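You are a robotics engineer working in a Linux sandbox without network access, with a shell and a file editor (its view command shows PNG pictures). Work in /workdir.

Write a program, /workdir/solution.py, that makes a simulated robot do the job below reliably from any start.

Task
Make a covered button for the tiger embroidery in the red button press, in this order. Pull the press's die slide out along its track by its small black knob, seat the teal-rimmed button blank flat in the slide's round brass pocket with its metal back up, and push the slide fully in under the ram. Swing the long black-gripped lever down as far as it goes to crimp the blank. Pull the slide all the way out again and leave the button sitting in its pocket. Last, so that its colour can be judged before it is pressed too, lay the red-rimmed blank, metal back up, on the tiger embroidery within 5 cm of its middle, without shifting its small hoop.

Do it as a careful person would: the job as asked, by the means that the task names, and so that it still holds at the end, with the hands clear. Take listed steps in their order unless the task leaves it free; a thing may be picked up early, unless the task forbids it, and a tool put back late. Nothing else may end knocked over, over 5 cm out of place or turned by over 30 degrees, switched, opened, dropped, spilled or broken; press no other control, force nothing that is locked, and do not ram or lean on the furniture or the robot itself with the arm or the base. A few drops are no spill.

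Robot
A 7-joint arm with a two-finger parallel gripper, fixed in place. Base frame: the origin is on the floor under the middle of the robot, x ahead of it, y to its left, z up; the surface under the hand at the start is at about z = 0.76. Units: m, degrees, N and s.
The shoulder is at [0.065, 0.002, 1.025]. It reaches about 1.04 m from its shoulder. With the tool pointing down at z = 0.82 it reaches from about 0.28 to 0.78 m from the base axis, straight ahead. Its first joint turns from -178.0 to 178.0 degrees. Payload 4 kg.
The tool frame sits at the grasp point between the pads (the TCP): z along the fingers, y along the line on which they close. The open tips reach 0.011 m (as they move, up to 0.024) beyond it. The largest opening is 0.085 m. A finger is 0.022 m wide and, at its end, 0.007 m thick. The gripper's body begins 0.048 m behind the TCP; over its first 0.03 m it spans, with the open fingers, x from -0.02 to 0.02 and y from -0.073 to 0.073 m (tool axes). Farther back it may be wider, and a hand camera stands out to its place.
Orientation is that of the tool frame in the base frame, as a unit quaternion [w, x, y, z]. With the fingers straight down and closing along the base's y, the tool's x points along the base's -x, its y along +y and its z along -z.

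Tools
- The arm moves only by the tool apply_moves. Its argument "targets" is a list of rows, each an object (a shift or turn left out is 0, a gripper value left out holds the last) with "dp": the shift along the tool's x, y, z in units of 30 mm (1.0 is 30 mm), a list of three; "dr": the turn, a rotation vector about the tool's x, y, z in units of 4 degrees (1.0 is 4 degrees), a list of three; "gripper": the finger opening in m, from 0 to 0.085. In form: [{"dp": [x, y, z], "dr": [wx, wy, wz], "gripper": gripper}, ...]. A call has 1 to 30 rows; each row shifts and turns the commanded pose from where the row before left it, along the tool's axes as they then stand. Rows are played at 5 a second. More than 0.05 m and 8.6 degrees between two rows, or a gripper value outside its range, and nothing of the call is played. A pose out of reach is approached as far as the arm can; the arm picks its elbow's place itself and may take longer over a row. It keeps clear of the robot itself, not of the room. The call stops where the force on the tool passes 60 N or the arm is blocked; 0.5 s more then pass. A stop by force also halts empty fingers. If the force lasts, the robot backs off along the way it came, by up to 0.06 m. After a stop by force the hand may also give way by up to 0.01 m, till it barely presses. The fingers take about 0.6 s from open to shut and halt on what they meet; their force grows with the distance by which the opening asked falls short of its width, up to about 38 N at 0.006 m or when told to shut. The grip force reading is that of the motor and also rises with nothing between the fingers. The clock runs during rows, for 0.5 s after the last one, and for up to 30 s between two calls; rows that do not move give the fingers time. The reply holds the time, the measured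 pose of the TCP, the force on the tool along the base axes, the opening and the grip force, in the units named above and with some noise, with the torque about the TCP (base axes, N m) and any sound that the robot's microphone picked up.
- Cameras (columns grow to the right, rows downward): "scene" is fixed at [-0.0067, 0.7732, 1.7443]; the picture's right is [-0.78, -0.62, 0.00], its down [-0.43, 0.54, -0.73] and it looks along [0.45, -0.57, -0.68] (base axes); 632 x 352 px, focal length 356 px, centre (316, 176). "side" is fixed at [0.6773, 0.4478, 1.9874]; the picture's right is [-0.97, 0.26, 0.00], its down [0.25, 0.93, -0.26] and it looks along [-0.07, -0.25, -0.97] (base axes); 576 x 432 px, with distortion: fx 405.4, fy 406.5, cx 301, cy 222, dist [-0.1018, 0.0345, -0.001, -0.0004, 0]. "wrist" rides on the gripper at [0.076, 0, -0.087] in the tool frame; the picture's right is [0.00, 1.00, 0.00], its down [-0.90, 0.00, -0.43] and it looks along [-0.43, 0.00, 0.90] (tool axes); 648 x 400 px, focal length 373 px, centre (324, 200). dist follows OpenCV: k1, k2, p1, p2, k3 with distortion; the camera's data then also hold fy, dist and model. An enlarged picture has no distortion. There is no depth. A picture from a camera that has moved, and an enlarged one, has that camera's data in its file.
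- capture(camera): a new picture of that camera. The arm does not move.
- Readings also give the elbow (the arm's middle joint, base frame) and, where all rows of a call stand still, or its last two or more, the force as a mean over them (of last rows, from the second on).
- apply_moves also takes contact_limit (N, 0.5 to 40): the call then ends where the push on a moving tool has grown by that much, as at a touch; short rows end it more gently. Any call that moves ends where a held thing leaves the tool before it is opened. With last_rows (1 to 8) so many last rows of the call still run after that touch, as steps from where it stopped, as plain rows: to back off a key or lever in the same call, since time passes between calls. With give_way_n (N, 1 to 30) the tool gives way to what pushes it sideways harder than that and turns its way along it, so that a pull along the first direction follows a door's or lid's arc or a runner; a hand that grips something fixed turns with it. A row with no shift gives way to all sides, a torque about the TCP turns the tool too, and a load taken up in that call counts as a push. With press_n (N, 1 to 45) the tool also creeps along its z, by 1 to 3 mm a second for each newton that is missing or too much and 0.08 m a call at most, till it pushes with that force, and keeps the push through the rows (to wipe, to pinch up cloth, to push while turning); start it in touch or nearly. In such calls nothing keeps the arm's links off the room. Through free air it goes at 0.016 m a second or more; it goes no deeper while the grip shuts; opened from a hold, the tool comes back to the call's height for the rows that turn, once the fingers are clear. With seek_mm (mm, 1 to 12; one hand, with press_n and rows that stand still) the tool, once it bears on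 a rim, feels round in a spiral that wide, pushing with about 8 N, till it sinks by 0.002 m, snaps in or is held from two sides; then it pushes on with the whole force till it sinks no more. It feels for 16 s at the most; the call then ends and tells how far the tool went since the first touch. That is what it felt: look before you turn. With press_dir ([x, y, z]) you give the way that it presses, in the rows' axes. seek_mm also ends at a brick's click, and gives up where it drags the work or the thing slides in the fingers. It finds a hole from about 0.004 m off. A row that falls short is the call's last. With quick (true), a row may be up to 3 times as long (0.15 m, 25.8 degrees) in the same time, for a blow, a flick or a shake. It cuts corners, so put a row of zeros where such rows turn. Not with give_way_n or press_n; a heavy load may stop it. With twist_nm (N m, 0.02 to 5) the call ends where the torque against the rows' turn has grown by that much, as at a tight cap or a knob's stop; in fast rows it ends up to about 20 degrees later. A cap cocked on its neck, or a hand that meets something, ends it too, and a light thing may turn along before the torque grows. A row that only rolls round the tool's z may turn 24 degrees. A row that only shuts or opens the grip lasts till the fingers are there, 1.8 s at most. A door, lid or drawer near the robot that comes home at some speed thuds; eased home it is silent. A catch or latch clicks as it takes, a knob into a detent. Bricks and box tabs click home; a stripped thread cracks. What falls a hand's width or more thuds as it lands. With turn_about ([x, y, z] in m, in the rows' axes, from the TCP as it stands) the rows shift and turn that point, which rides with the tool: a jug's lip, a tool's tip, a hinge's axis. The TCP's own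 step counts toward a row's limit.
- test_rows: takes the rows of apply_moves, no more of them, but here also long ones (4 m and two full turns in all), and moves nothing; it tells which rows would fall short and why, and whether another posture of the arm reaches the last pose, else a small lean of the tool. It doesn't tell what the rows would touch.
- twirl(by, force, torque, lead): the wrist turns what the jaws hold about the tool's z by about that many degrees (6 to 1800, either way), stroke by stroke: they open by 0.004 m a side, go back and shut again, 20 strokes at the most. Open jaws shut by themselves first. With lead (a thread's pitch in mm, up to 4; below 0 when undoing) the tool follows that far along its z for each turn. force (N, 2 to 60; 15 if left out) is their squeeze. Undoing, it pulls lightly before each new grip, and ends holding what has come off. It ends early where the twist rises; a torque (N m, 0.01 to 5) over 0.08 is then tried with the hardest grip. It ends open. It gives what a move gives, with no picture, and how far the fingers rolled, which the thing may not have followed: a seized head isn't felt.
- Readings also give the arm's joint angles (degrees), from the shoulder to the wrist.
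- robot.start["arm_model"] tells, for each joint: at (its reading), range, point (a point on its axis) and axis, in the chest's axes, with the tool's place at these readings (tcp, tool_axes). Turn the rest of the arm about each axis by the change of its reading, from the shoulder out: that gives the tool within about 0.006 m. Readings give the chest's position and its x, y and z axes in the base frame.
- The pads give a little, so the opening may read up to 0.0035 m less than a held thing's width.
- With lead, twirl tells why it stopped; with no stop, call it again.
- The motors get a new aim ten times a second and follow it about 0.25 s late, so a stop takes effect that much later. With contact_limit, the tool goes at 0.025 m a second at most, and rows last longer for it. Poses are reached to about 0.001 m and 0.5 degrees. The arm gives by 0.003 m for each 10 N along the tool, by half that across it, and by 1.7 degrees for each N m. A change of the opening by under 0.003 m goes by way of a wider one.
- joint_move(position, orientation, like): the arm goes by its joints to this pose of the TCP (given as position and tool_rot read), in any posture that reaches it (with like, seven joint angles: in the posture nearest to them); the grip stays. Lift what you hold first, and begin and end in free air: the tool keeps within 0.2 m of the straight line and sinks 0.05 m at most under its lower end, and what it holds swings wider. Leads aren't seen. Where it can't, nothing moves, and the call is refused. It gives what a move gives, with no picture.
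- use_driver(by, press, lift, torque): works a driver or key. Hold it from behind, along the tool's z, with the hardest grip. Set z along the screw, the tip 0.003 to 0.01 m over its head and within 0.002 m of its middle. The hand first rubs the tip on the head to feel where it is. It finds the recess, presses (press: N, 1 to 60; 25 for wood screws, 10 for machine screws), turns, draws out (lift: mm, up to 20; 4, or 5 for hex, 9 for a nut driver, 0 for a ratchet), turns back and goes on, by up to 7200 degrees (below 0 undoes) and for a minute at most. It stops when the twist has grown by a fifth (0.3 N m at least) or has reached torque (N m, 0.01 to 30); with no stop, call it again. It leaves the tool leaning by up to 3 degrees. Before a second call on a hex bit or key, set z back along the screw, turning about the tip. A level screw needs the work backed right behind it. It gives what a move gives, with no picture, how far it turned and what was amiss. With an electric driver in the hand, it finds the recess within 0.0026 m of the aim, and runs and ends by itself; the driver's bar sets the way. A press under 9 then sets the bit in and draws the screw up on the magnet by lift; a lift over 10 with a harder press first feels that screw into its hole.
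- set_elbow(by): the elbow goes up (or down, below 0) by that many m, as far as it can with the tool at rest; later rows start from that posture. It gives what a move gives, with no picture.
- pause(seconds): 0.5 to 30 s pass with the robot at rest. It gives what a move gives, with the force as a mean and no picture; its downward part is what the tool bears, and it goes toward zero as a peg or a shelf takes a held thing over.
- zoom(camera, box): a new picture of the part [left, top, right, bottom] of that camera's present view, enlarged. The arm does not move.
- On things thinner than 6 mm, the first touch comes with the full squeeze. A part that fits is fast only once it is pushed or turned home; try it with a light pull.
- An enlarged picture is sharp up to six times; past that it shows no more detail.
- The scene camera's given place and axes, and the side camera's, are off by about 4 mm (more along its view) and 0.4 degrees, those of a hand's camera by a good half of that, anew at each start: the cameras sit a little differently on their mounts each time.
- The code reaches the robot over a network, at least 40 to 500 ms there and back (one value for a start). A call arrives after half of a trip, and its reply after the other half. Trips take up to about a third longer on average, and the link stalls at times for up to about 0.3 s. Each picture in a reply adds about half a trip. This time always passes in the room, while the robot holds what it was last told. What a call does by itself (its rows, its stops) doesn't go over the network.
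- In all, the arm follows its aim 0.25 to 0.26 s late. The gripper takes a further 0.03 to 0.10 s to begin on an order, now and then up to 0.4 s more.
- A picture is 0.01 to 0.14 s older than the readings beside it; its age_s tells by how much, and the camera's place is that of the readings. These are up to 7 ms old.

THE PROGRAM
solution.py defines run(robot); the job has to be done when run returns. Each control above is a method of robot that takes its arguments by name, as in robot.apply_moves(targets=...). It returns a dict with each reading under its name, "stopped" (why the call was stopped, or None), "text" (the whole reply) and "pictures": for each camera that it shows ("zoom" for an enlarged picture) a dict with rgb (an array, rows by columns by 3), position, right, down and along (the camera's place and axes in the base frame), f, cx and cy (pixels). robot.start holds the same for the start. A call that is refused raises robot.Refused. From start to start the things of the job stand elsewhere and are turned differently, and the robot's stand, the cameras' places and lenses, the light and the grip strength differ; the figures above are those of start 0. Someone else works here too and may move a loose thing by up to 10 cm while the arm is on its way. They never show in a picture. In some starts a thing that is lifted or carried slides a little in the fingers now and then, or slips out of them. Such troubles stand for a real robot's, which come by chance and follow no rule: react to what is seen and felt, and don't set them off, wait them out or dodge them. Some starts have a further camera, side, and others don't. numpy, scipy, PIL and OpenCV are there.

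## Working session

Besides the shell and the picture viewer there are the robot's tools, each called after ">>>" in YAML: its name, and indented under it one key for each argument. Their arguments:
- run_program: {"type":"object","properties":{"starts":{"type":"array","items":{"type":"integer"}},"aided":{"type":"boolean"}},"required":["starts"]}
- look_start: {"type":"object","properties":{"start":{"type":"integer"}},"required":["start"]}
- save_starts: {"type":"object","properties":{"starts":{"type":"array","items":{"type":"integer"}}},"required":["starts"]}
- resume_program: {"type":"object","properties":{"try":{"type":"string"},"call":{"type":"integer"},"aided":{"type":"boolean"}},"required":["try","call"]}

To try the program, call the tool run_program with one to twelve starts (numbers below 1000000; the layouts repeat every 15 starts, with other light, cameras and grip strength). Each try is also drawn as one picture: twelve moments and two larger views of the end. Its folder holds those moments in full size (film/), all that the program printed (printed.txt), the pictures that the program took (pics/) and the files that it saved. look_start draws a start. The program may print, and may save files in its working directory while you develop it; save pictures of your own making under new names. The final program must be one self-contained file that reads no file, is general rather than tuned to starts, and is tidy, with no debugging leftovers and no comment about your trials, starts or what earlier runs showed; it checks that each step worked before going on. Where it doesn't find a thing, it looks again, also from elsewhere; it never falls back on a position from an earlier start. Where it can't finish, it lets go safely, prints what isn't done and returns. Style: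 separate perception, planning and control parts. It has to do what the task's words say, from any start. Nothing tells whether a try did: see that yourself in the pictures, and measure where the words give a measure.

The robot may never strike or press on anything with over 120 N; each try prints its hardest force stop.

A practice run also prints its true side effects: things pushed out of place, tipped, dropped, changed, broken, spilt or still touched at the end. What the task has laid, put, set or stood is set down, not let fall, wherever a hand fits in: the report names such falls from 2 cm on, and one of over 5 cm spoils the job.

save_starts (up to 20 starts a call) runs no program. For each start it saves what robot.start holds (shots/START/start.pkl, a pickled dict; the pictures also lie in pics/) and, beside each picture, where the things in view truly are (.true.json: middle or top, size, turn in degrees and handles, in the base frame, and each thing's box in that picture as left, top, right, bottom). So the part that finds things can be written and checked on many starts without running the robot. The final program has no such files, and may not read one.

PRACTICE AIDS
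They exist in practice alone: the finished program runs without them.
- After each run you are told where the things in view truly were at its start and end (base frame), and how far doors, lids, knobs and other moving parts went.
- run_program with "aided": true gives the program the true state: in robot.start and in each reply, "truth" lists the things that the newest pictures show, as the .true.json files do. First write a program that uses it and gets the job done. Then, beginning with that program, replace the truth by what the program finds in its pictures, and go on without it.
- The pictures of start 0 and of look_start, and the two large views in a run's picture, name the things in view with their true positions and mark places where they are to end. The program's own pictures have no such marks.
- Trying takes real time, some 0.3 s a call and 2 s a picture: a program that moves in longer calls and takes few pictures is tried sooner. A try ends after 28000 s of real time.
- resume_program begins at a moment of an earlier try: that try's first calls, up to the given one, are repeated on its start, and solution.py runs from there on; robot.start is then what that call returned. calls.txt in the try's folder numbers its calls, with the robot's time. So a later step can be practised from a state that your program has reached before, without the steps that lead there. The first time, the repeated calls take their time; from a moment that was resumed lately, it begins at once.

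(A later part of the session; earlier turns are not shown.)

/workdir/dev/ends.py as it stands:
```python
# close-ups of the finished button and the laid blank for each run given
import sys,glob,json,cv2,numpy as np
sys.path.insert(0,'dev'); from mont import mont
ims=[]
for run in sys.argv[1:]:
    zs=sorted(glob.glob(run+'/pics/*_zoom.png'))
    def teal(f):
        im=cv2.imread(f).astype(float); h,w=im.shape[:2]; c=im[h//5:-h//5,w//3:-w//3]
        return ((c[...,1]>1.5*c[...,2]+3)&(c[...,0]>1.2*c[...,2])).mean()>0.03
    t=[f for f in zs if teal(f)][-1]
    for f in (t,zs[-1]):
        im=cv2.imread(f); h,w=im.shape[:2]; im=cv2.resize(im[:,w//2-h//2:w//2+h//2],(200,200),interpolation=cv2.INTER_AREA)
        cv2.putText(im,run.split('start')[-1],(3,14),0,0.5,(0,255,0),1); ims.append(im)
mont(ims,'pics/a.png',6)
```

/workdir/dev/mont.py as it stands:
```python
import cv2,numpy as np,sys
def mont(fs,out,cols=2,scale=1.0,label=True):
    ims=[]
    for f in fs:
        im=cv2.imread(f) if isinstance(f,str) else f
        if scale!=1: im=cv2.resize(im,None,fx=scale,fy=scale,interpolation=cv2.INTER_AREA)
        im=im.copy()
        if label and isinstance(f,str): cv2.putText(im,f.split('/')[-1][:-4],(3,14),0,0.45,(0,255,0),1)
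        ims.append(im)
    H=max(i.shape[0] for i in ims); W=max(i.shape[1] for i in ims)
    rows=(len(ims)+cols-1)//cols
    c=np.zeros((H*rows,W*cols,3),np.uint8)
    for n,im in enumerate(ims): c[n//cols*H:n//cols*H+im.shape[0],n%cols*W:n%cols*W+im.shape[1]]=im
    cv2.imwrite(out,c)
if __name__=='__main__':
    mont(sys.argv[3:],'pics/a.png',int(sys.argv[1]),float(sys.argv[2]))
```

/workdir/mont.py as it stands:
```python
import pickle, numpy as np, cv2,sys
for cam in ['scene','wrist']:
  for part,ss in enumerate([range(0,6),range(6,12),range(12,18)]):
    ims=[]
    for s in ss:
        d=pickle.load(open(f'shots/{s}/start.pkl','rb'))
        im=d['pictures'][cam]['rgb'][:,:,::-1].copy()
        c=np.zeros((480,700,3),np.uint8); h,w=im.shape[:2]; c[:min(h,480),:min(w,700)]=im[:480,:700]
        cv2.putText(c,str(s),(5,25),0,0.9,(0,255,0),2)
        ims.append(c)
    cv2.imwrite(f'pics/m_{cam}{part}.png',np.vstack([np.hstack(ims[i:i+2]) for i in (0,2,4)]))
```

View /workdir/pics/ends036.png

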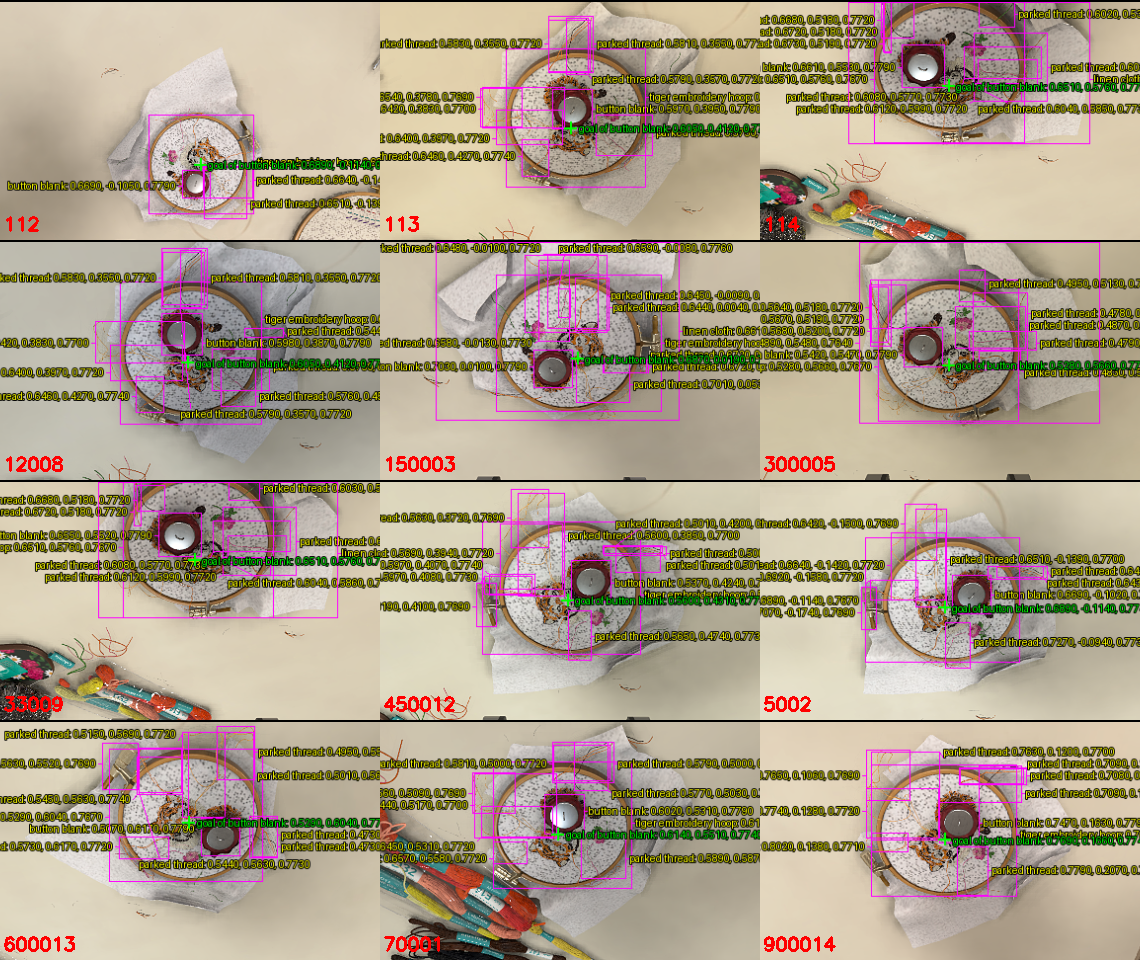

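>>> run_program:
  starts: [2100,2101,2102,7503,7504,7506,45007,45008,45009,810010,810011,810014]

```text
start 2100: the program ran to its end; ended at 244 s after 143 calls; force stops 0; side effects: none; picture: runs/037_start2100/film.png
truly, at the start (base frame, m): die slide middle [0.849, 0.01, 0.78], slid to 0.0 (shut 0.0, open 0.08); button blank middle [0.306, 0.126, 0.767], turned 133.0 degrees; press die top [0.86, 0.01, 0.784], turned -90.0 degrees; press lever middle [0.887, -0.024, 0.984], turned to -0.0 degrees (shut 0.0, open 90.0); button blank middle [0.365, 0.408, 0.767], turned 71.0 degrees; tiger embroidery hoop middle [0.613, 0.565, 0.767], turned 10.0 degrees
truly, at the end (base frame, m): die slide middle [0.769, 0.01, 0.78], slid to 0.08 (shut 0.0, open 0.08); button blank middle [0.78, 0.011, 0.793], turned -24.0 degrees; press die top [0.78, 0.01, 0.784], turned -90.0 degrees; press lever middle [0.887, -0.024, 0.984], turned to -0.0 degrees (shut 0.0, open 90.0); button blank middle [0.628, 0.556, 0.779], turned -77.0 degrees; tiger embroidery hoop middle [0.613, 0.565, 0.767], turned 10.0 degrees; parked thread middle [0.584, 0.54, 0.776]; parked thread middle [0.582, 0.535, 0.773]; parked thread middle [0.573, 0.537, 0.773]; parked thread middle [0.57, 0.539, 0.773]; parked thread middle [0.569, 0.553, 0.772]; linen cloth middle [0.586, 0.532, 0.764]; parked thread middle [0.667, 0.537, 0.772]; parked thread middle [0.669, 0.539, 0.772]; parked thread middle [0.669, 0.541, 0.772]; parked thread middle [0.628, 0.599, 0.772]
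truly, parts that move: die slide slides from 0 (shut) to 80 (open) mm: 0 at the start, 0 to 80 on the way, 80 at the end; press lever turns from 0 (shut) to 90 (open) degrees: -0 at the start, -0 to 84.5 on the way, -0 at the end; winder crank turns from 0 (shut) to 360 (open) degrees: 0 at the start, 0 to 0 on the way, 0 at the end; winder chuck turns from 0 (shut) to 360 (open) degrees: 0 at the start, 0 to 0 on the way, 0 at the end; press ram slides from -1 (shut) to 31 (open) mm: 0 at the start, 0 to 28.1 on the way, 0 at the end; bobbin box lid turns from 0 (shut) to 100 (open) degrees: -0 at the start, -0 to -0 on the way, -0 at the end; hoop thumb screw turns from -360 (shut) to 360 (open) degrees: -0 at the start, -0 to -0 on the way, -0 at the end; practice hoop screw turns from -360 (shut) to 0 (open) degrees: 0 at the start, 0 to 0 on the way, 0 at the end
Done: find the press.
Done: pull the slide out.
Done: seat the teal blank in the pocket.
Done: push the slide in.
Done: crimp the blank.
Done: pull the slide out again.
Done: lay the red blank on the embroidery.

start 2101: the program ran to its end; ended at 322 s after 175 calls; force stops 0; side effects: none; picture: runs/037_start2101/film.png
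truly, at the start (base frame, m): die slide middle [0.799, -0.19, 0.78], slid to 0.0 (shut 0.0, open 0.08); button blank middle [0.354, -0.164, 0.767], turned -90.0 degrees; press die top [0.81, -0.19, 0.784], turned -90.0 degrees; press lever middle [0.837, -0.224, 0.984], turned to -0.0 degrees (shut 0.0, open 90.0); button blank middle [0.394, 0.126, 0.767], turned -161.0 degrees; tiger embroidery hoop middle [0.614, 0.551, 0.767], turned -90.0 degrees
truly, at the end (base frame, m): die slide middle [0.719, -0.19, 0.78], slid to 0.08 (shut 0.0, open 0.08); button blank middle [0.729, -0.19, 0.793], turned 13.0 degrees; press die top [0.73, -0.19, 0.784], turned -90.0 degrees; press lever middle [0.837, -0.224, 0.984], turned to -0.0 degrees (shut 0.0, open 90.0); button blank middle [0.595, 0.531, 0.779], turned 168.0 degrees; tiger embroidery hoop middle [0.614, 0.551, 0.767], turned -90.0 degrees; parked thread middle [0.579, 0.5, 0.772]; parked thread middle [0.577, 0.503, 0.772]; parked thread middle [0.581, 0.5, 0.772]; parked thread middle [0.644, 0.517, 0.77]; parked thread middle [0.645, 0.531, 0.772]; parked thread middle [0.656, 0.509, 0.769]; parked thread middle [0.594, 0.584, 0.776]; parked thread middle [0.657, 0.558, 0.772]; parked thread middle [0.554, 0.568, 0.771]; parked thread middle [0.657, 0.558, 0.771]
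truly, parts that move: die slide slides from 0 (shut) to 80 (open) mm: 0 at the start, 0 to 80 on the way, 80 at the end; press lever turns from 0 (shut) to 90 (open) degrees: -0 at the start, -0 to 84.6 on the way, -0 at the end; practice hoop screw turns from -360 (shut) to 0 (open) degrees: 0 at the start, 0 to 0 on the way, 0 at the end; winder chuck turns from 0 (shut) to 360 (open) degrees: 0 at the start, 0 to 0 on the way, 0 at the end; press ram slides from -1 (shut) to 31 (open) mm: 0 at the start, 0 to 28.2 on the way, 0 at the end; winder crank turns from 0 (shut) to 360 (open) degrees: 0 at the start, 0 to 0 on the way, 0 at the end; bobbin box lid turns from 0 (shut) to 100 (open) degrees: -0 at the start, -0 to -0 on the way, -0 at the end; hoop thumb screw turns from -360 (shut) to 360 (open) degrees: -0 at the start, -0 to -0 on the way, -0 at the end
Done: find the press.
Done: pull the slide out.
Done: seat the teal blank in the pocket.
Done: push the slide in.
Done: crimp the blank.
Done: pull the slide out again.
Setback (lay the red blank on the embroidery): the arm was stopped (stopped in row 30: the held thing left the tool; the commanded pose is now the measured one).
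Done: lay the red blank on the embroidery.

start 2102: the program ran to its end; ended at 1642 s after 919 calls; force stops 0; side effects: winder crank was changed; picture: runs/037_start2102/film.png
truly, at the start (base frame, m): die slide middle [0.849, 0.01, 0.78], slid to 0.0 (shut 0.0, open 0.08); button blank middle [0.338, 0.043, 0.767], turned -32.0 degrees; press die top [0.86, 0.01, 0.784], turned -90.0 degrees; press lever middle [0.887, -0.024, 0.984], turned to -0.0 degrees (shut 0.0, open 90.0); button blank middle [0.342, 0.348, 0.767], turned 7.0 degrees; tiger embroidery hoop middle [0.563, 0.591, 0.767], turned 91.0 degrees; winder crank middle [0.534, -0.03, 0.823], turned to 0.0 degrees (shut 0.0, open 360.0)
truly, at the end (base frame, m): die slide middle [0.769, 0.01, 0.78], slid to 0.08 (shut 0.0, open 0.08); button blank middle [0.779, 0.011, 0.793], turned 48.0 degrees; press die top [0.78, 0.01, 0.784], turned -90.0 degrees; press lever middle [0.887, -0.024, 0.984], turned to -0.0 degrees (shut 0.0, open 90.0); button blank middle [0.572, 0.608, 0.779], turned -143.0 degrees; tiger embroidery hoop middle [0.563, 0.591, 0.767], turned 91.0 degrees; parked thread middle [0.584, 0.558, 0.776]; parked thread middle [0.582, 0.545, 0.773]; parked thread middle [0.568, 0.546, 0.772]; parked thread middle [0.585, 0.547, 0.773]; parked thread middle [0.588, 0.556, 0.773]; parked thread middle [0.521, 0.581, 0.773]; parked thread middle [0.52, 0.581, 0.772]; hoop thumb screw middle [0.506, 0.566, 0.769], turned to -0.0 degrees (shut -360.0, open 360.0); linen cloth middle [0.591, 0.559, 0.764]; parked thread middle [0.531, 0.611, 0.772]
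truly, parts that move: die slide slides from 0 (shut) to 80 (open) mm: 0 at the start, 0 to 80 on the way, 80 at the end; press lever turns from 0 (shut) to 90 (open) degrees: -0 at the start, -0 to 84.5 on the way, -0 at the end; winder crank turns from 0 (shut) to 360 (open) degrees: 0 at the start, -11.9 to 0 on the way, -11.9 at the end; winder chuck turns from 0 (shut) to 360 (open) degrees: 0 at the start, -47.4 to 0.2 on the way, -47.4 at the end; press ram slides from -1 (shut) to 31 (open) mm: 0 at the start, 0 to 28.2 on the way, 0 at the end; bobbin box lid turns from 0 (shut) to 100 (open) degrees: -0 at the start, -0 to -0 on the way, -0 at the end; practice hoop screw turns from -360 (shut) to 0 (open) degrees: 0 at the start, 0 to 0 on the way, 0 at the end; hoop thumb screw turns from -360 (shut) to 360 (open) degrees: -0 at the start, -0 to -0 on the way, -0 at the end
Done: find the press.
Done: pull the slide out.
Setback (seat the teal blank in the pocket): the arm was stopped (stopped in row 12: the held thing left the tool; the commanded pose is now the measured one).
Setback (seat the teal blank in the pocket): the teal blank is not to be seen.
Setback (seat the teal blank in the pocket): the teal blank is not where it was seen.
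Setback (seat the teal blank in the pocket): the teal blank is not to be seen.
Setback (seat the teal blank in the pocket): the teal blank is not to be seen.
Setback (seat the teal blank in the pocket): the teal blank is not where it was seen.
Done: seat the teal blank in the pocket.
Done: push the slide in.
Done: crimp the blank.
Done: pull the slide out again.
Done: lay the red blank on the embroidery.

start 7503: the program ran to its end; ended at 288 s after 149 calls; force stops 0; side effects: none; picture: runs/037_start7503/film.png
truly, at the start (base frame, m): die slide middle [0.466, -0.735, 0.78], slid to 0.0 (shut 0.0, open 0.08); button blank middle [0.14, -0.305, 0.767], turned 88.0 degrees; press die top [0.474, -0.742, 0.784], turned -135.0 degrees; press lever middle [0.469, -0.785, 0.984], turned to -0.0 degrees (shut 0.0, open 90.0); button blank middle [0.322, -0.309, 0.767], turned -68.0 degrees; tiger embroidery hoop middle [0.687, 0.019, 0.767], turned 12.0 degrees
truly, at the end (base frame, m): die slide middle [0.41, -0.678, 0.78], slid to 0.08 (shut 0.0, open 0.08); button blank middle [0.417, -0.685, 0.793], turned -72.0 degrees; press die top [0.417, -0.686, 0.784], turned -135.0 degrees; press lever middle [0.469, -0.785, 0.984], turned to -0.0 degrees (shut 0.0, open 90.0); button blank middle [0.709, 0.014, 0.779], turned 77.0 degrees; tiger embroidery hoop middle [0.687, 0.019, 0.767], turned 12.0 degrees; parked thread middle [0.645, -0.009, 0.773]; parked thread middle [0.658, -0.013, 0.773]; parked thread middle [0.648, -0.01, 0.772]; parked thread middle [0.644, 0.004, 0.772]; linen cloth middle [0.661, -0.015, 0.764]; parked thread middle [0.672, 0.059, 0.772]; parked thread middle [0.672, 0.059, 0.771]; parked thread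 middle [0.701, 0.053, 0.772]; hoop thumb screw middle [0.652, 0.069, 0.769], turned to -0.0 degrees (shut -360.0, open 360.0); parked thread middle [0.742, -0.007, 0.772]
truly, parts that move: die slide slides from 0 (shut) to 80 (open) mm: 0 at the start, 0 to 80 on the way, 80 at the end; press lever turns from 0 (shut) to 90 (open) degrees: -0 at the start, -0 to 84.5 on the way, -0 at the end; press ram slides from -1 (shut) to 31 (open) mm: 0 at the start, 0 to 28.2 on the way, 0 at the end; winder chuck turns from 0 (shut) to 360 (open) degrees: 0 at the start, 0 to 0 on the way, 0 at the end; winder crank turns from 0 (shut) to 360 (open) degrees: 0 at the start, 0 to 0 on the way, 0 at the end; hoop thumb screw turns from -360 (shut) to 360 (open) degrees: -0 at the start, -0 to -0 on the way, -0 at the end
Done: find the press.
Done: pull the slide out.
Done: seat the teal blank in the pocket.
Done: push the slide in.
Done: crimp the blank.
Done: pull the slide out again.
Done: lay the red blank on the embroidery.

start 7504: the program ran to its end; ended at 249 s after 147 calls; force stops 0; side effects: none; picture: runs/037_start7504/film.png
truly, at the start (base frame, m): die slide middle [0.799, -0.14, 0.78], slid to 0.0 (shut 0.0, open 0.08); button blank middle [0.314, -0.012, 0.767], turned 82.0 degrees; press die top [0.81, -0.14, 0.784], turned -90.0 degrees; press lever middle [0.837, -0.174, 0.984], turned to -0.0 degrees (shut 0.0, open 90.0); button blank middle [0.368, 0.261, 0.767], turned -75.0 degrees; tiger embroidery hoop middle [0.538, 0.439, 0.767], turned 5.0 degrees
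truly, at the end (base frame, m): die slide middle [0.719, -0.14, 0.78], slid to 0.08 (shut 0.0, open 0.08); button blank middle [0.731, -0.139, 0.793], turned -44.0 degrees; press die top [0.73, -0.14, 0.784], turned -90.0 degrees; press lever middle [0.837, -0.174, 0.984], turned to -0.0 degrees (shut 0.0, open 90.0); button blank middle [0.556, 0.428, 0.779], turned 130.0 degrees; tiger embroidery hoop middle [0.538, 0.439, 0.767], turned 5.0 degrees; parked thread middle [0.506, 0.416, 0.776]; parked thread middle [0.505, 0.411, 0.773]; parked thread middle [0.49, 0.423, 0.774]; parked thread middle [0.495, 0.415, 0.772]; parked thread middle [0.493, 0.431, 0.772]; linen cloth middle [0.507, 0.409, 0.764]; parked thread middle [0.588, 0.407, 0.772]; parked thread middle [0.591, 0.409, 0.772]; parked thread middle [0.591, 0.411, 0.772]; parked thread middle [0.556, 0.472, 0.772]
truly, parts that move: die slide slides from 0 (shut) to 80 (open) mm: 0 at the start, 0 to 80 on the way, 80 at the end; press lever turns from 0 (shut) to 90 (open) degrees: -0 at the start, -0 to 84.5 on the way, -0 at the end; hoop thumb screw turns from -360 (shut) to 360 (open) degrees: -0 at the start, -0 to -0 on the way, -0 at the end; practice hoop screw turns from -360 (shut) to 0 (open) degrees: 0 at the start, 0 to 0 on the way, 0 at the end; press ram slides from -1 (shut) to 31 (open) mm: 0 at the start, 0 to 28.1 on the way, 0 at the end; winder chuck turns from 0 (shut) to 360 (open) degrees: 0 at the start, 0 to 0 on the way, 0 at the end; winder crank turns from 0 (shut) to 360 (open) degrees: 0 at the start, 0 to 0 on the way, 0 at the end
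Done: find the press.
Done: pull the slide out.
Done: seat the teal blank in the pocket.
Done: push the slide in.
Done: crimp the blank.
Done: pull the slide out again.
Done: lay the red blank on the embroidery.

start 7506: the program ran to its end; ended at 250 s after 148 calls; force stops 0; side effects: none; picture: runs/037_start7506/film.png
truly, at the start (base frame, m): die slide middle [0.849, -0.09, 0.78], slid to 0.0 (shut 0.0, open 0.08); button blank middle [0.361, 0.039, 0.767], turned -89.0 degrees; press die top [0.86, -0.09, 0.784], turned -90.0 degrees; press lever middle [0.887, -0.124, 0.984], turned to -0.0 degrees (shut 0.0, open 90.0); button blank middle [0.372, 0.329, 0.767], turned -1.0 degrees; tiger embroidery hoop middle [0.57, 0.492, 0.767], turned 156.0 degrees; floss cone middle [0.565, 0.08, 0.824], turned -90.0 degrees; winder chuck middle [0.565, -0.03, 0.806], turned to 0.0 degrees (shut 0.0, open 360.0); winder crank middle [0.534, -0.13, 0.823], turned to 0.0 degrees (shut 0.0, open 360.0); empty spool middle [0.665, 0.05, 0.78], turned -90.0 degrees; empty spool middle [0.68, 0.095, 0.78], turned -90.0 degrees
truly, at the end (base frame, m): die slide middle [0.769, -0.09, 0.78], slid to 0.08 (shut 0.0, open 0.08); button blank middle [0.781, -0.089, 0.793], turned 135.0 degrees; press die top [0.78, -0.09, 0.784], turned -90.0 degrees; press lever middle [0.887, -0.124, 0.984], turned to -0.0 degrees (shut 0.0, open 90.0); button blank middle [0.557, 0.51, 0.779], turned -152.0 degrees; tiger embroidery hoop middle [0.57, 0.492, 0.767], turned 156.0 degrees; parked thread middle [0.538, 0.472, 0.772]; parked thread middle [0.526, 0.478, 0.77]; parked thread middle [0.559, 0.45, 0.773]; parked thread middle [0.56, 0.45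, 0.773]; parked thread middle [0.537, 0.544, 0.772]; parked thread middle [0.537, 0.543, 0.772]; parked thread middle [0.541, 0.545, 0.772]; parked thread middle [0.608, 0.497, 0.776]; hoop thumb screw middle [0.568, 0.43, 0.769], turned to 0.0 degrees (shut -360.0, open 360.0); parked thread middle [0.612, 0.5, 0.773]
truly, parts that move: die slide slides from 0 (shut) to 80 (open) mm: 0 at the start, 0 to 80 on the way, 80 at the end; press lever turns from 0 (shut) to 90 (open) degrees: -0 at the start, -0 to 84.5 on the way, -0 at the end; winder chuck turns from 0 (shut) to 360 (open) degrees: 0 at the start, 0 to 0 on the way, 0 at the end; winder crank turns from 0 (shut) to 360 (open) degrees: 0 at the start, 0 to 0 on the way, 0 at the end; press ram slides from -1 (shut) to 31 (open) mm: 0 at the start, 0 to 28.2 on the way, 0 at the end; bobbin box lid turns from 0 (shut) to 100 (open) degrees: -0 at the start, -0 to -0 on the way, -0 at the end; practice hoop screw turns from -360 (shut) to 0 (open) degrees: 0 at the start, 0 to 0 on the way, 0 at the end; hoop thumb screw turns from -360 (shut) to 360 (open) degrees: 0 at the start, 0 to 0 on the way, 0 at the end
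Done: find the press.
Done: pull the slide out.
Done: seat the teal blank in the pocket.
Done: push the slide in.
Done: crimp the blank.
Done: pull the slide out again.
Done: lay the red blank on the embroidery.

start 45007: the program ran to its end; ended at 363 s after 164 calls; force stops 0; side effects: none; picture: runs/037_start45007/film.png
truly, at the start (base frame, m): die slide middle [0.502, -0.699, 0.78], slid to 0.0 (shut 0.0, open 0.08); button blank middle [0.212, -0.226, 0.767], turned -99.0 degrees; press die top [0.509, -0.707, 0.784], turned -135.0 degrees; press lever middle [0.504, -0.75, 0.984], turned to -0.0 degrees (shut 0.0, open 90.0); button blank middle [0.421, -0.052, 0.767], turned 124.0 degrees; tiger embroidery hoop middle [0.689, -0.114, 0.767], turned 173.0 degrees
truly, at the end (base frame, m): die slide middle [0.445, -0.643, 0.78], slid to 0.08 (shut 0.0, open 0.08); button blank middle [0.454, -0.651, 0.793], turned 126.0 degrees; press die top [0.453, -0.65, 0.784], turned -135.0 degrees; press lever middle [0.504, -0.75, 0.984], turned to -0.0 degrees (shut 0.0, open 90.0); button blank middle [0.67, -0.102, 0.779], turned -28.0 degrees; tiger embroidery hoop middle [0.689, -0.114, 0.767], turned 173.0 degrees; parked thread middle [0.643, -0.074, 0.772]; parked thread middle [0.646, -0.072, 0.772]; parked thread middle [0.643, -0.075, 0.772]; parked thread middle [0.651, -0.139, 0.77]; parked thread middle [0.664, -0.142, 0.772]; parked thread middle [0.642, -0.15, 0.769]; parked thread middle [0.692, -0.158, 0.772]; parked thread middle [0.694, -0.158, 0.772]; parked thread middle [0.713, -0.057, 0.771]; parked thread middle [0.727, -0.094, 0.773]
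truly, parts that move: die slide slides from 0 (shut) to 80 (open) mm: 0 at the start, 0 to 80 on the way, 80 at the end; press lever turns from 0 (shut) to 90 (open) degrees: -0 at the start, -0 to 84.6 on the way, -0 at the end; press ram slides from -1 (shut) to 31 (open) mm: 0 at the start, 0 to 28.2 on the way, 0 at the end; winder chuck turns from 0 (shut) to 360 (open) degrees: 0 at the start, 0 to 0 on the way, 0 at the end; winder crank turns from 0 (shut) to 360 (open) degrees: 0 at the start, 0 to 0 on the way, 0 at the end; hoop thumb screw turns from -360 (shut) to 360 (open) degrees: 0 at the start, 0 to 0 on the way, 0 at the end
Done: find the press.
Done: pull the slide out.
Setback (seat the teal blank in the pocket): the teal blank is no longer where it was.
Done: seat the teal blank in the pocket.
Done: push the slide in.
Done: crimp the blank.
Done: pull the slide out again.
Done: lay the red blank on the embroidery.

start 45008: the program ran to its end; ended at 269 s after 148 calls; force stops 0; side effects: none; picture: runs/037_start45008/film.png
truly, at the start (base frame, m): die slide middle [0.799, -0.14, 0.78], slid to 0.0 (shut 0.0, open 0.08); button blank middle [0.452, -0.037, 0.767], turned -135.0 degrees; press die top [0.81, -0.14, 0.784], turned -90.0 degrees; press lever middle [0.837, -0.174, 0.984], turned to -0.0 degrees (shut 0.0, open 90.0); button blank middle [0.417, 0.065, 0.767], turned -62.0 degrees; tiger embroidery hoop middle [0.605, 0.412, 0.767], turned -79.0 degrees; winder crank middle [0.484, -0.18, 0.823], turned to 0.0 degrees (shut 0.0, open 360.0); winder chuck middle [0.515, -0.08, 0.806], turned to 0.0 degrees (shut 0.0, open 360.0)
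truly, at the end (base frame, m): die slide middle [0.719, -0.14, 0.78], slid to 0.08 (shut 0.0, open 0.08); button blank middle [0.729, -0.139, 0.793], turned -135.0 degrees; press die top [0.73, -0.14, 0.784], turned -90.0 degrees; press lever middle [0.837, -0.174, 0.984], turned to -0.0 degrees (shut 0.0, open 90.0); button blank middle [0.593, 0.388, 0.779], turned 61.0 degrees; tiger embroidery hoop middle [0.605, 0.412, 0.767], turned -79.0 degrees; parked thread middle [0.579, 0.357, 0.772]; parked thread middle [0.581, 0.355, 0.772]; parked thread middle [0.583, 0.355, 0.772]; parked thread middle [0.579, 0.44, 0.776]; parked thread middle [0.544, 0.416, 0.771]; parked thread middle [0.575, 0.441, 0.773]; parked thread middle [0.64, 0.397, 0.772]; parked thread middle [0.642, 0.383, 0.77]; parked thread middle [0.576, 0.45, 0.773]; parked thread middle [0.578, 0.454, 0.773]
truly, parts that move: die slide slides from 0 (shut) to 80 (open) mm: 0 at the start, 0 to 80 on the way, 80 at the end; press lever turns from 0 (shut) to 90 (open) degrees: -0 at the start, -0 to 84.6 on the way, -0 at the end; winder crank turns from 0 (shut) to 360 (open) degrees: 0 at the start, 0 to 0 on the way, 0 at the end; winder chuck turns from 0 (shut) to 360 (open) degrees: 0 at the start, 0 to 0 on the way, 0 at the end; press ram slides from -1 (shut) to 31 (open) mm: 0 at the start, 0 to 28.2 on the way, 0 at the end; bobbin box lid turns from 0 (shut) to 100 (open) degrees: -0 at the start, -0 to -0 on the way, -0 at the end; practice hoop screw turns from -360 (shut) to 0 (open) degrees: 0 at the start, 0 to 0 on the way, 0 at the end; hoop thumb screw turns from -360 (shut) to 360 (open) degrees: -0 at the start, -0 to -0 on the way, -0 at the end
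Done: find the press.
Done: pull the slide out.
Done: seat the teal blank in the pocket.
Done: push the slide in.
Done: crimp the blank.
Done: pull the slide out again.
Done: lay the red blank on the embroidery.

start 45009: the program ran to its end; ended at 259 s after 145 calls; force stops 0; side effects: none; picture: runs/037_start45009/film.png
truly, at the start (base frame, m): die slide middle [0.849, 0.01, 0.78], slid to 0.0 (shut 0.0, open 0.08); button blank middle [0.473, 0.033, 0.767], turned -132.0 degrees; press die top [0.86, 0.01, 0.784], turned -90.0 degrees; press lever middle [0.887, -0.024, 0.984], turned to -0.0 degrees (shut 0.0, open 90.0); button blank middle [0.421, 0.3, 0.767], turned -4.0 degrees; tiger embroidery hoop middle [0.651, 0.576, 0.767], turned -37.0 degrees
truly, at the end (base frame, m): die slide middle [0.769, 0.01, 0.78], slid to 0.08 (shut 0.0, open 0.08); button blank middle [0.78, 0.011, 0.793], turned -114.0 degrees; press die top [0.78, 0.01, 0.784], turned -90.0 degrees; press lever middle [0.887, -0.024, 0.984], turned to -0.0 degrees (shut 0.0, open 90.0); button blank middle [0.659, 0.552, 0.779], turned -66.0 degrees; tiger embroidery hoop middle [0.651, 0.576, 0.767], turned -37.0 degrees; parked thread middle [0.668, 0.518, 0.772]; parked thread middle [0.672, 0.518, 0.772]; parked thread middle [0.673, 0.519, 0.772]; parked thread middle [0.602, 0.538, 0.771]; parked thread middle [0.613, 0.58, 0.776]; parked thread middle [0.608, 0.577, 0.773]; parked thread middle [0.603, 0.586, 0.773]; parked thread middle [0.603, 0.589, 0.773]; linen cloth middle [0.609, 0.573, 0.764]; parked thread middle [0.612, 0.599, 0.772]
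truly, parts that move: die slide slides from 0 (shut) to 80 (open) mm: 0 at the start, 0 to 80 on the way, 80 at the end; press lever turns from 0 (shut) to 90 (open) degrees: -0 at the start, -0 to 84.6 on the way, -0 at the end; winder crank turns from 0 (shut) to 360 (open) degrees: 0 at the start, 0 to 0 on the way, 0 at the end; press ram slides from -1 (shut) to 31 (open) mm: 0 at the start, 0 to 28.2 on the way, 0 at the end; winder chuck turns from 0 (shut) to 360 (open) degrees: 0 at the start, 0 to 0 on the way, 0 at the end; bobbin box lid turns from 0 (shut) to 100 (open) degrees: -0 at the start, -0 to -0 on the way, -0 at the end; needle tin lid turns from 0 (shut) to 120 (open) degrees: -0 at the start, -0 to -0 on the way, -0 at the end
Done: find the press.
Done: pull the slide out.
Done: seat the teal blank in the pocket.
Done: push the slide in.
Done: crimp the blank.
Done: pull the slide out again.
Done: lay the red blank on the embroidery.

start 810010: the program ran to its end; ended at 306 s after 156 calls; force stops 0; side effects: none; picture: runs/037_start810010/film.png
truly, at the start (base frame, m): die slide middle [0.799, -0.14, 0.78], slid to 0.0 (shut 0.0, open 0.08); button blank middle [0.332, -0.119, 0.767], turned 79.0 degrees; press die top [0.81, -0.14, 0.784], turned -90.0 degrees; press lever middle [0.837, -0.174, 0.984], turned to -0.0 degrees (shut 0.0, open 90.0); button blank middle [0.324, 0.165, 0.767], turned 104.0 degrees; tiger embroidery hoop middle [0.533, 0.398, 0.767], turned -4.0 degrees; floss cone middle [0.515, 0.03, 0.824], turned -90.0 degrees; winder chuck middle [0.515, -0.08, 0.806], turned to 0.0 degrees (shut 0.0, open 360.0); winder crank middle [0.484, -0.18, 0.823], turned to 0.0 degrees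 (shut 0.0, open 360.0)
truly, at the end (base frame, m): die slide middle [0.719, -0.14, 0.78], slid to 0.08 (shut 0.0, open 0.08); button blank middle [0.73, -0.141, 0.793], turned -45.0 degrees; press die top [0.73, -0.14, 0.784], turned -90.0 degrees; press lever middle [0.837, -0.174, 0.984], turned to -0.0 degrees (shut 0.0, open 90.0); button blank middle [0.55, 0.384, 0.779], turned 17.0 degrees; tiger embroidery hoop middle [0.533, 0.398, 0.767], turned -4.0 degrees; parked thread middle [0.499, 0.38, 0.776]; parked thread middle [0.512, 0.34, 0.771]; parked thread middle [0.496, 0.376, 0.773]; parked thread middle [0.488, 0.38, 0.773]; parked thread middle [0.485, 0.383, 0.773]; parked thread middle [0.488, 0.396, 0.772]; parked thread middle [0.579, 0.358, 0.772]; linen cloth middle [0.499, 0.373, 0.764]; parked thread middle [0.582, 0.36, 0.772]; parked thread middle [0.582, 0.362, 0.772]
truly, parts that move: die slide slides from 0 (shut) to 80 (open) mm: 0 at the start, 0 to 80 on the way, 80 at the end; press lever turns from 0 (shut) to 90 (open) degrees: -0 at the start, -0 to 84.4 on the way, -0 at the end; winder chuck turns from 0 (shut) to 360 (open) degrees: 0 at the start, 0 to 0 on the way, 0 at the end; winder crank turns from 0 (shut) to 360 (open) degrees: 0 at the start, 0 to 0 on the way, 0 at the end; press ram slides from -1 (shut) to 31 (open) mm: 0 at the start, 0 to 28.1 on the way, 0 at the end; bobbin box lid turns from 0 (shut) to 100 (open) degrees: -0 at the start, -0 to -0 on the way, -0 at the end; hoop thumb screw turns from -360 (shut) to 360 (open) degrees: -0 at the start, -0 to -0 on the way, -0 at the end
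Done: find the press.
Done: pull the slide out.
Done: seat the teal blank in the pocket.
Done: push the slide in.
Done: crimp the blank.
Done: pull the slide out again.
Setback (lay the red blank on the embroidery): the red blank is no longer where it was.
Done: lay the red blank on the embroidery.

start 810011: the program ran to its end; ended at 249 s after 151 calls; force stops 0; side effects: none; picture: runs/037_start810011/film.png
truly, at the start (base frame, m): die slide middle [0.799, -0.19, 0.78], slid to 0.0 (shut 0.0, open 0.08); button blank middle [0.361, -0.117, 0.767], turned -6.0 degrees; press die top [0.81, -0.19, 0.784], turned -90.0 degrees; press lever middle [0.837, -0.224, 0.984], turned to -0.0 degrees (shut 0.0, open 90.0); button blank middle [0.307, 0.118, 0.767], turned -28.0 degrees; tiger embroidery hoop middle [0.614, 0.551, 0.767], turned -90.0 degrees; floss cone middle [0.515, -0.02, 0.824], turned -90.0 degrees; winder chuck middle [0.515, -0.13, 0.806], turned to 0.0 degrees (shut 0.0, open 360.0); winder crank middle [0.484, -0.23, 0.823], turned to 0.0 degrees (shut 0.0, open 360.0)
truly, at the end (base frame, m): die slide middle [0.719, -0.19, 0.78], slid to 0.08 (shut 0.0, open 0.08); button blank middle [0.729, -0.19, 0.793], turned -113.0 degrees; press die top [0.73, -0.19, 0.784], turned -90.0 degrees; press lever middle [0.837, -0.224, 0.984], turned to -0.0 degrees (shut 0.0, open 90.0); button blank middle [0.601, 0.533, 0.779], turned -105.0 degrees; tiger embroidery hoop middle [0.614, 0.551, 0.767], turned -90.0 degrees; parked thread middle [0.579, 0.5, 0.772]; parked thread middle [0.577, 0.503, 0.772]; parked thread middle [0.581, 0.5, 0.772]; parked thread middle [0.644, 0.517, 0.77]; parked thread middle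 [0.645, 0.531, 0.772]; parked thread middle [0.656, 0.509, 0.769]; parked thread middle [0.594, 0.584, 0.776]; parked thread middle [0.554, 0.568, 0.771]; parked thread middle [0.657, 0.558, 0.772]; parked thread middle [0.657, 0.558, 0.771]
truly, parts that move: die slide slides from 0 (shut) to 80 (open) mm: 0 at the start, 0 to 80 on the way, 80 at the end; press lever turns from 0 (shut) to 90 (open) degrees: -0 at the start, -0 to 84.5 on the way, -0 at the end; winder chuck turns from 0 (shut) to 360 (open) degrees: 0 at the start, 0 to 0 on the way, 0 at the end; winder crank turns from 0 (shut) to 360 (open) degrees: 0 at the start, 0 to 0 on the way, 0 at the end; practice hoop screw turns from -360 (shut) to 0 (open) degrees: 0 at the start, 0 to 0 on the way, 0 at the end; press ram slides from -1 (shut) to 31 (open) mm: 0 at the start, 0 to 28.1 on the way, 0 at the end; bobbin box lid turns from 0 (shut) to 100 (open) degrees: -0 at the start, -0 to -0 on the way, -0 at the end; hoop thumb screw turns from -360 (shut) to 360 (open) degrees: -0 at the start, -0 to -0 on the way, -0 at the end
Done: find the press.
Done: pull the slide out.
Done: seat the teal blank in the pocket.
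Done: push the slide in.
Done: crimp the blank.
Done: pull the slide out again.
Done: lay the red blank on the embroidery.

start 810014: the program ran to its end; ended at 319 s after 168 calls; force stops 0; side effects: none; picture: runs/037_start810014/film.png
truly, at the start (base frame, m): die slide middle [0.502, -0.699, 0.78], slid to 0.0 (shut 0.0, open 0.08); button blank middle [0.155, -0.319, 0.767], turned 166.0 degrees; press die top [0.509, -0.707, 0.784], turned -135.0 degrees; press lever middle [0.504, -0.75, 0.984], turned to -0.0 degrees (shut 0.0, open 90.0); button blank middle [0.388, -0.106, 0.767], turned -27.0 degrees; tiger embroidery hoop middle [0.769, 0.166, 0.767], turned -139.0 degrees
truly, at the end (base frame, m): die slide middle [0.445, -0.643, 0.78], slid to 0.08 (shut 0.0, open 0.08); button blank middle [0.454, -0.65, 0.793], turned 2.0 degrees; press die top [0.453, -0.65, 0.784], turned -135.0 degrees; press lever middle [0.504, -0.75, 0.984], turned to -0.0 degrees (shut 0.0, open 90.0); button blank middle [0.745, 0.163, 0.779], turned -133.0 degrees; tiger embroidery hoop middle [0.769, 0.166, 0.767], turned -139.0 degrees; parked thread middle [0.708, 0.158, 0.772]; parked thread middle [0.709, 0.161, 0.772]; parked thread middle [0.709, 0.156, 0.772]; parked thread middle [0.774, 0.128, 0.772]; parked thread middle [0.764, 0.12, 0.77]; parked thread middle [0.765, 0.106, 0.769]; parked thread middle [0.804, 0.139, 0.774]; parked thread middle [0.803, 0.139, 0.773]; parked thread middle [0.779, 0.207, 0.773]; parked thread middle [0.742, 0.221, 0.771]
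truly, parts that move: die slide slides from 0 (shut) to 80 (open) mm: 0 at the start, 0 to 80 on the way, 80 at the end; press lever turns from 0 (shut) to 90 (open) degrees: -0 at the start, -0 to 84.5 on the way, -0 at the end; practice hoop screw turns from -360 (shut) to 0 (open) degrees: 0 at the start, 0 to 0 on the way, 0 at the end; winder chuck turns from 0 (shut) to 360 (open) degrees: 0 at the start, 0 to 0 on the way, 0 at the end; winder crank turns from 0 (shut) to 360 (open) degrees: 0 at the start, 0 to 0 on the way, 0 at the end; press ram slides from -1 (shut) to 31 (open) mm: 0 at the start, 0 to 28.2 on the way, 0 at the end; hoop thumb screw turns from -360 (shut) to 360 (open) degrees: -0 at the start, -0 to -0 on the way, -0 at the end
Done: find the press.
Done: pull the slide out.
Done: seat the teal blank in the pocket.
Done: push the slide in.
Done: crimp the blank.
Done: pull the slide out again.
Setback (lay the red blank on the embroidery): the arm was stopped (stopped in row 28: the held thing left the tool; the commanded pose is now the measured one).
Done: lay the red blank on the embroidery.
```

```bash
cd /workdir && python3 dev/ends.py runs/037_start* && cp pics/a.png pics/ends037.png; ls runs/037_start2102/pics | grep png | sed 's/.png//; s/_wrist/w/; s/_zoom/z/' | tr '\n' ' ' | cut -c1-3500
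```

```text
000_scene 000_side 000w 005w 008w 009z 012w 013z 016w 018w 021w 023w 038w 043w 044z 048z 059z 068w 069z 071w 072z 073z 076w 077z 079w 082w 083z 085w 086z 089w 091w 094w 096w 097z 099w 102w 104w 105z 107w 113w 115w 118w 120w 122w 125w 126z 128w 129z 130z 132w 135w 137w 138z 140w 141z 144w 146w 148w 151w 153w 155w 157w 162w 164w 166w 169w 171w 173w 175w 176z 179w 181w 183w 185w 190w 192w 197w 198z 200w 202w 204w 207w 209w 210z 212w 213z 214z 216w 219w 221w 222z 224w 225z 227w 230w 232w 234w 236w 238w 240w 245w 247w 249w 251w 253w 256w 258w 259z 261w 262z 264w 265z 266z 268w 270w 273w 274z 276w 277z 279w 281w 283w 285w 287w 290w 292w 296w 298w 301w 303w 305w 307w 309w 310z 312w 313z 315w 316z 317z 320w 322w 324w 325z 327w 328z 330w 332w 334w 337w 339w 341w 343w 347w 349w 352w 354w 356w 358w 360w 361z 363w 364z 366w 367z 368z 370w 375w 377w 378z 380w 381z 383w 385w 387w 388z 390w 391z 393w 394z 396w 398w 401w 402z 406w 408w 410w 412w 414w 416w 417z 420w 421z 423w 424z 426w 428w 430w 431z 433w 434z 436w 438w 441w 443w 445w 446z 448w 450w 454w 456w 458w 460w 463w 465w 467w 468z 470w 471z 473w 474z 476w 478w 480w 481z 483w 484z 486w 495w 497w 499w 503w 506w 507z 509w 510z 512w 514w 516w 517z 519w 520z 522w 524w 526w 528w 530w 532w 534w 537w 540w 544w 546w 548w 550w 552w 553z 555w 556z 558w 560w 563w 567w 571w 572z 574w 575z 577w 579w 581w 583w 585w 588w 589z 591w 592z 593z 595w 596z 598w 600w 601z 603w 604z 606w 608w 610w 612w 614w 616w 618w 619z 621w 624w 629w 631w 633w 635w 637w 638z 640w 641z 643w 644z 645z 647w 648z 650w 652w 653z 656w 657z 659w 661w 663w 665w 667w 669w 671w 675w 677w 679w 681w 683w 686w 688w 689z 691w 692z 694w 696w 698w 702w 704w 708w 709z 711w 713w 715w 717w 720w 721z 723w 724z 725z 727w 728z 730w 732w 733z 735w 736z 738w 740w 742w 744w 746w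 748w 749z 751w 752z 753z 755w 756z 759w 761w 762z 764w 765z 767w 769w 771w 773w 775w 777w 778z 780w 781z 782z 784w 785z 787w 789w 790z 792w 793z 795w 797w 800w 802w 804w 805z 807w 808z 809z 812w 816w 818w 819z 821w 822z 826w 828w 830w 832w 834w 836w 839w 841w 844w 848w 850w 852w 854w 856w 857z 859w 860z 863w 864z 880w 881z 885z 892z 896w 897z 899z 901z 905z 918w 951w 952z 955w 956z 959z 965z 968w 970z 972z 974z 979z 981w 
```

View /workdir/pics/ends037.png

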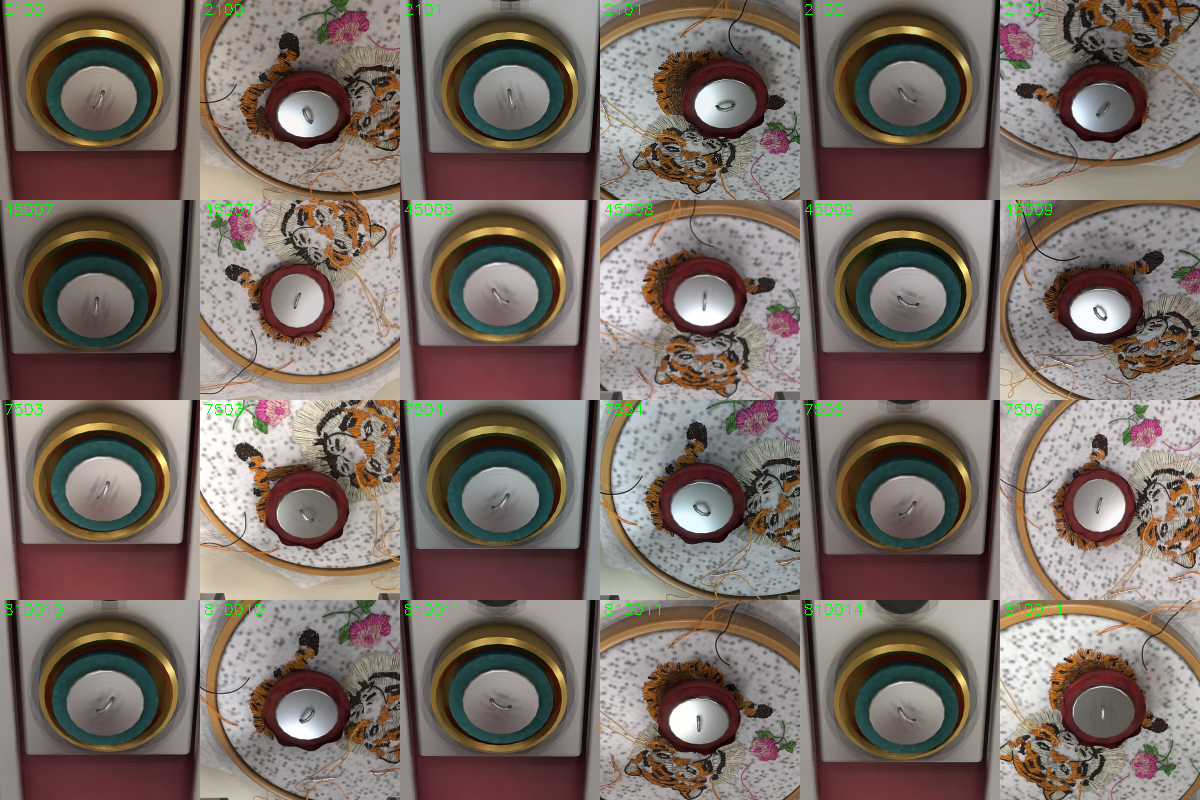

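```bash
cd /workdir && mkdir -p dev/s2102 && cp -r runs/037_start2102/pics dev/s2102/ && S=dev/s2102/pics; python3 dev/mont.py 4 0.48 $S/068_wrist.png $S/069_zoom.png $S/071_wrist.png $S/072_zoom.png $S/073_zoom.png $S/077_zoom.png $S/083_zoom.png $S/086_zoom.png $S/128_wrist.png $S/129_zoom.png $S/130_zoom.png $S/214_zoom.png $S/859_wrist.png $S/860_zoom.png $S/863_wrist.png $S/864_zoom.png
```

```text
(no output)
```

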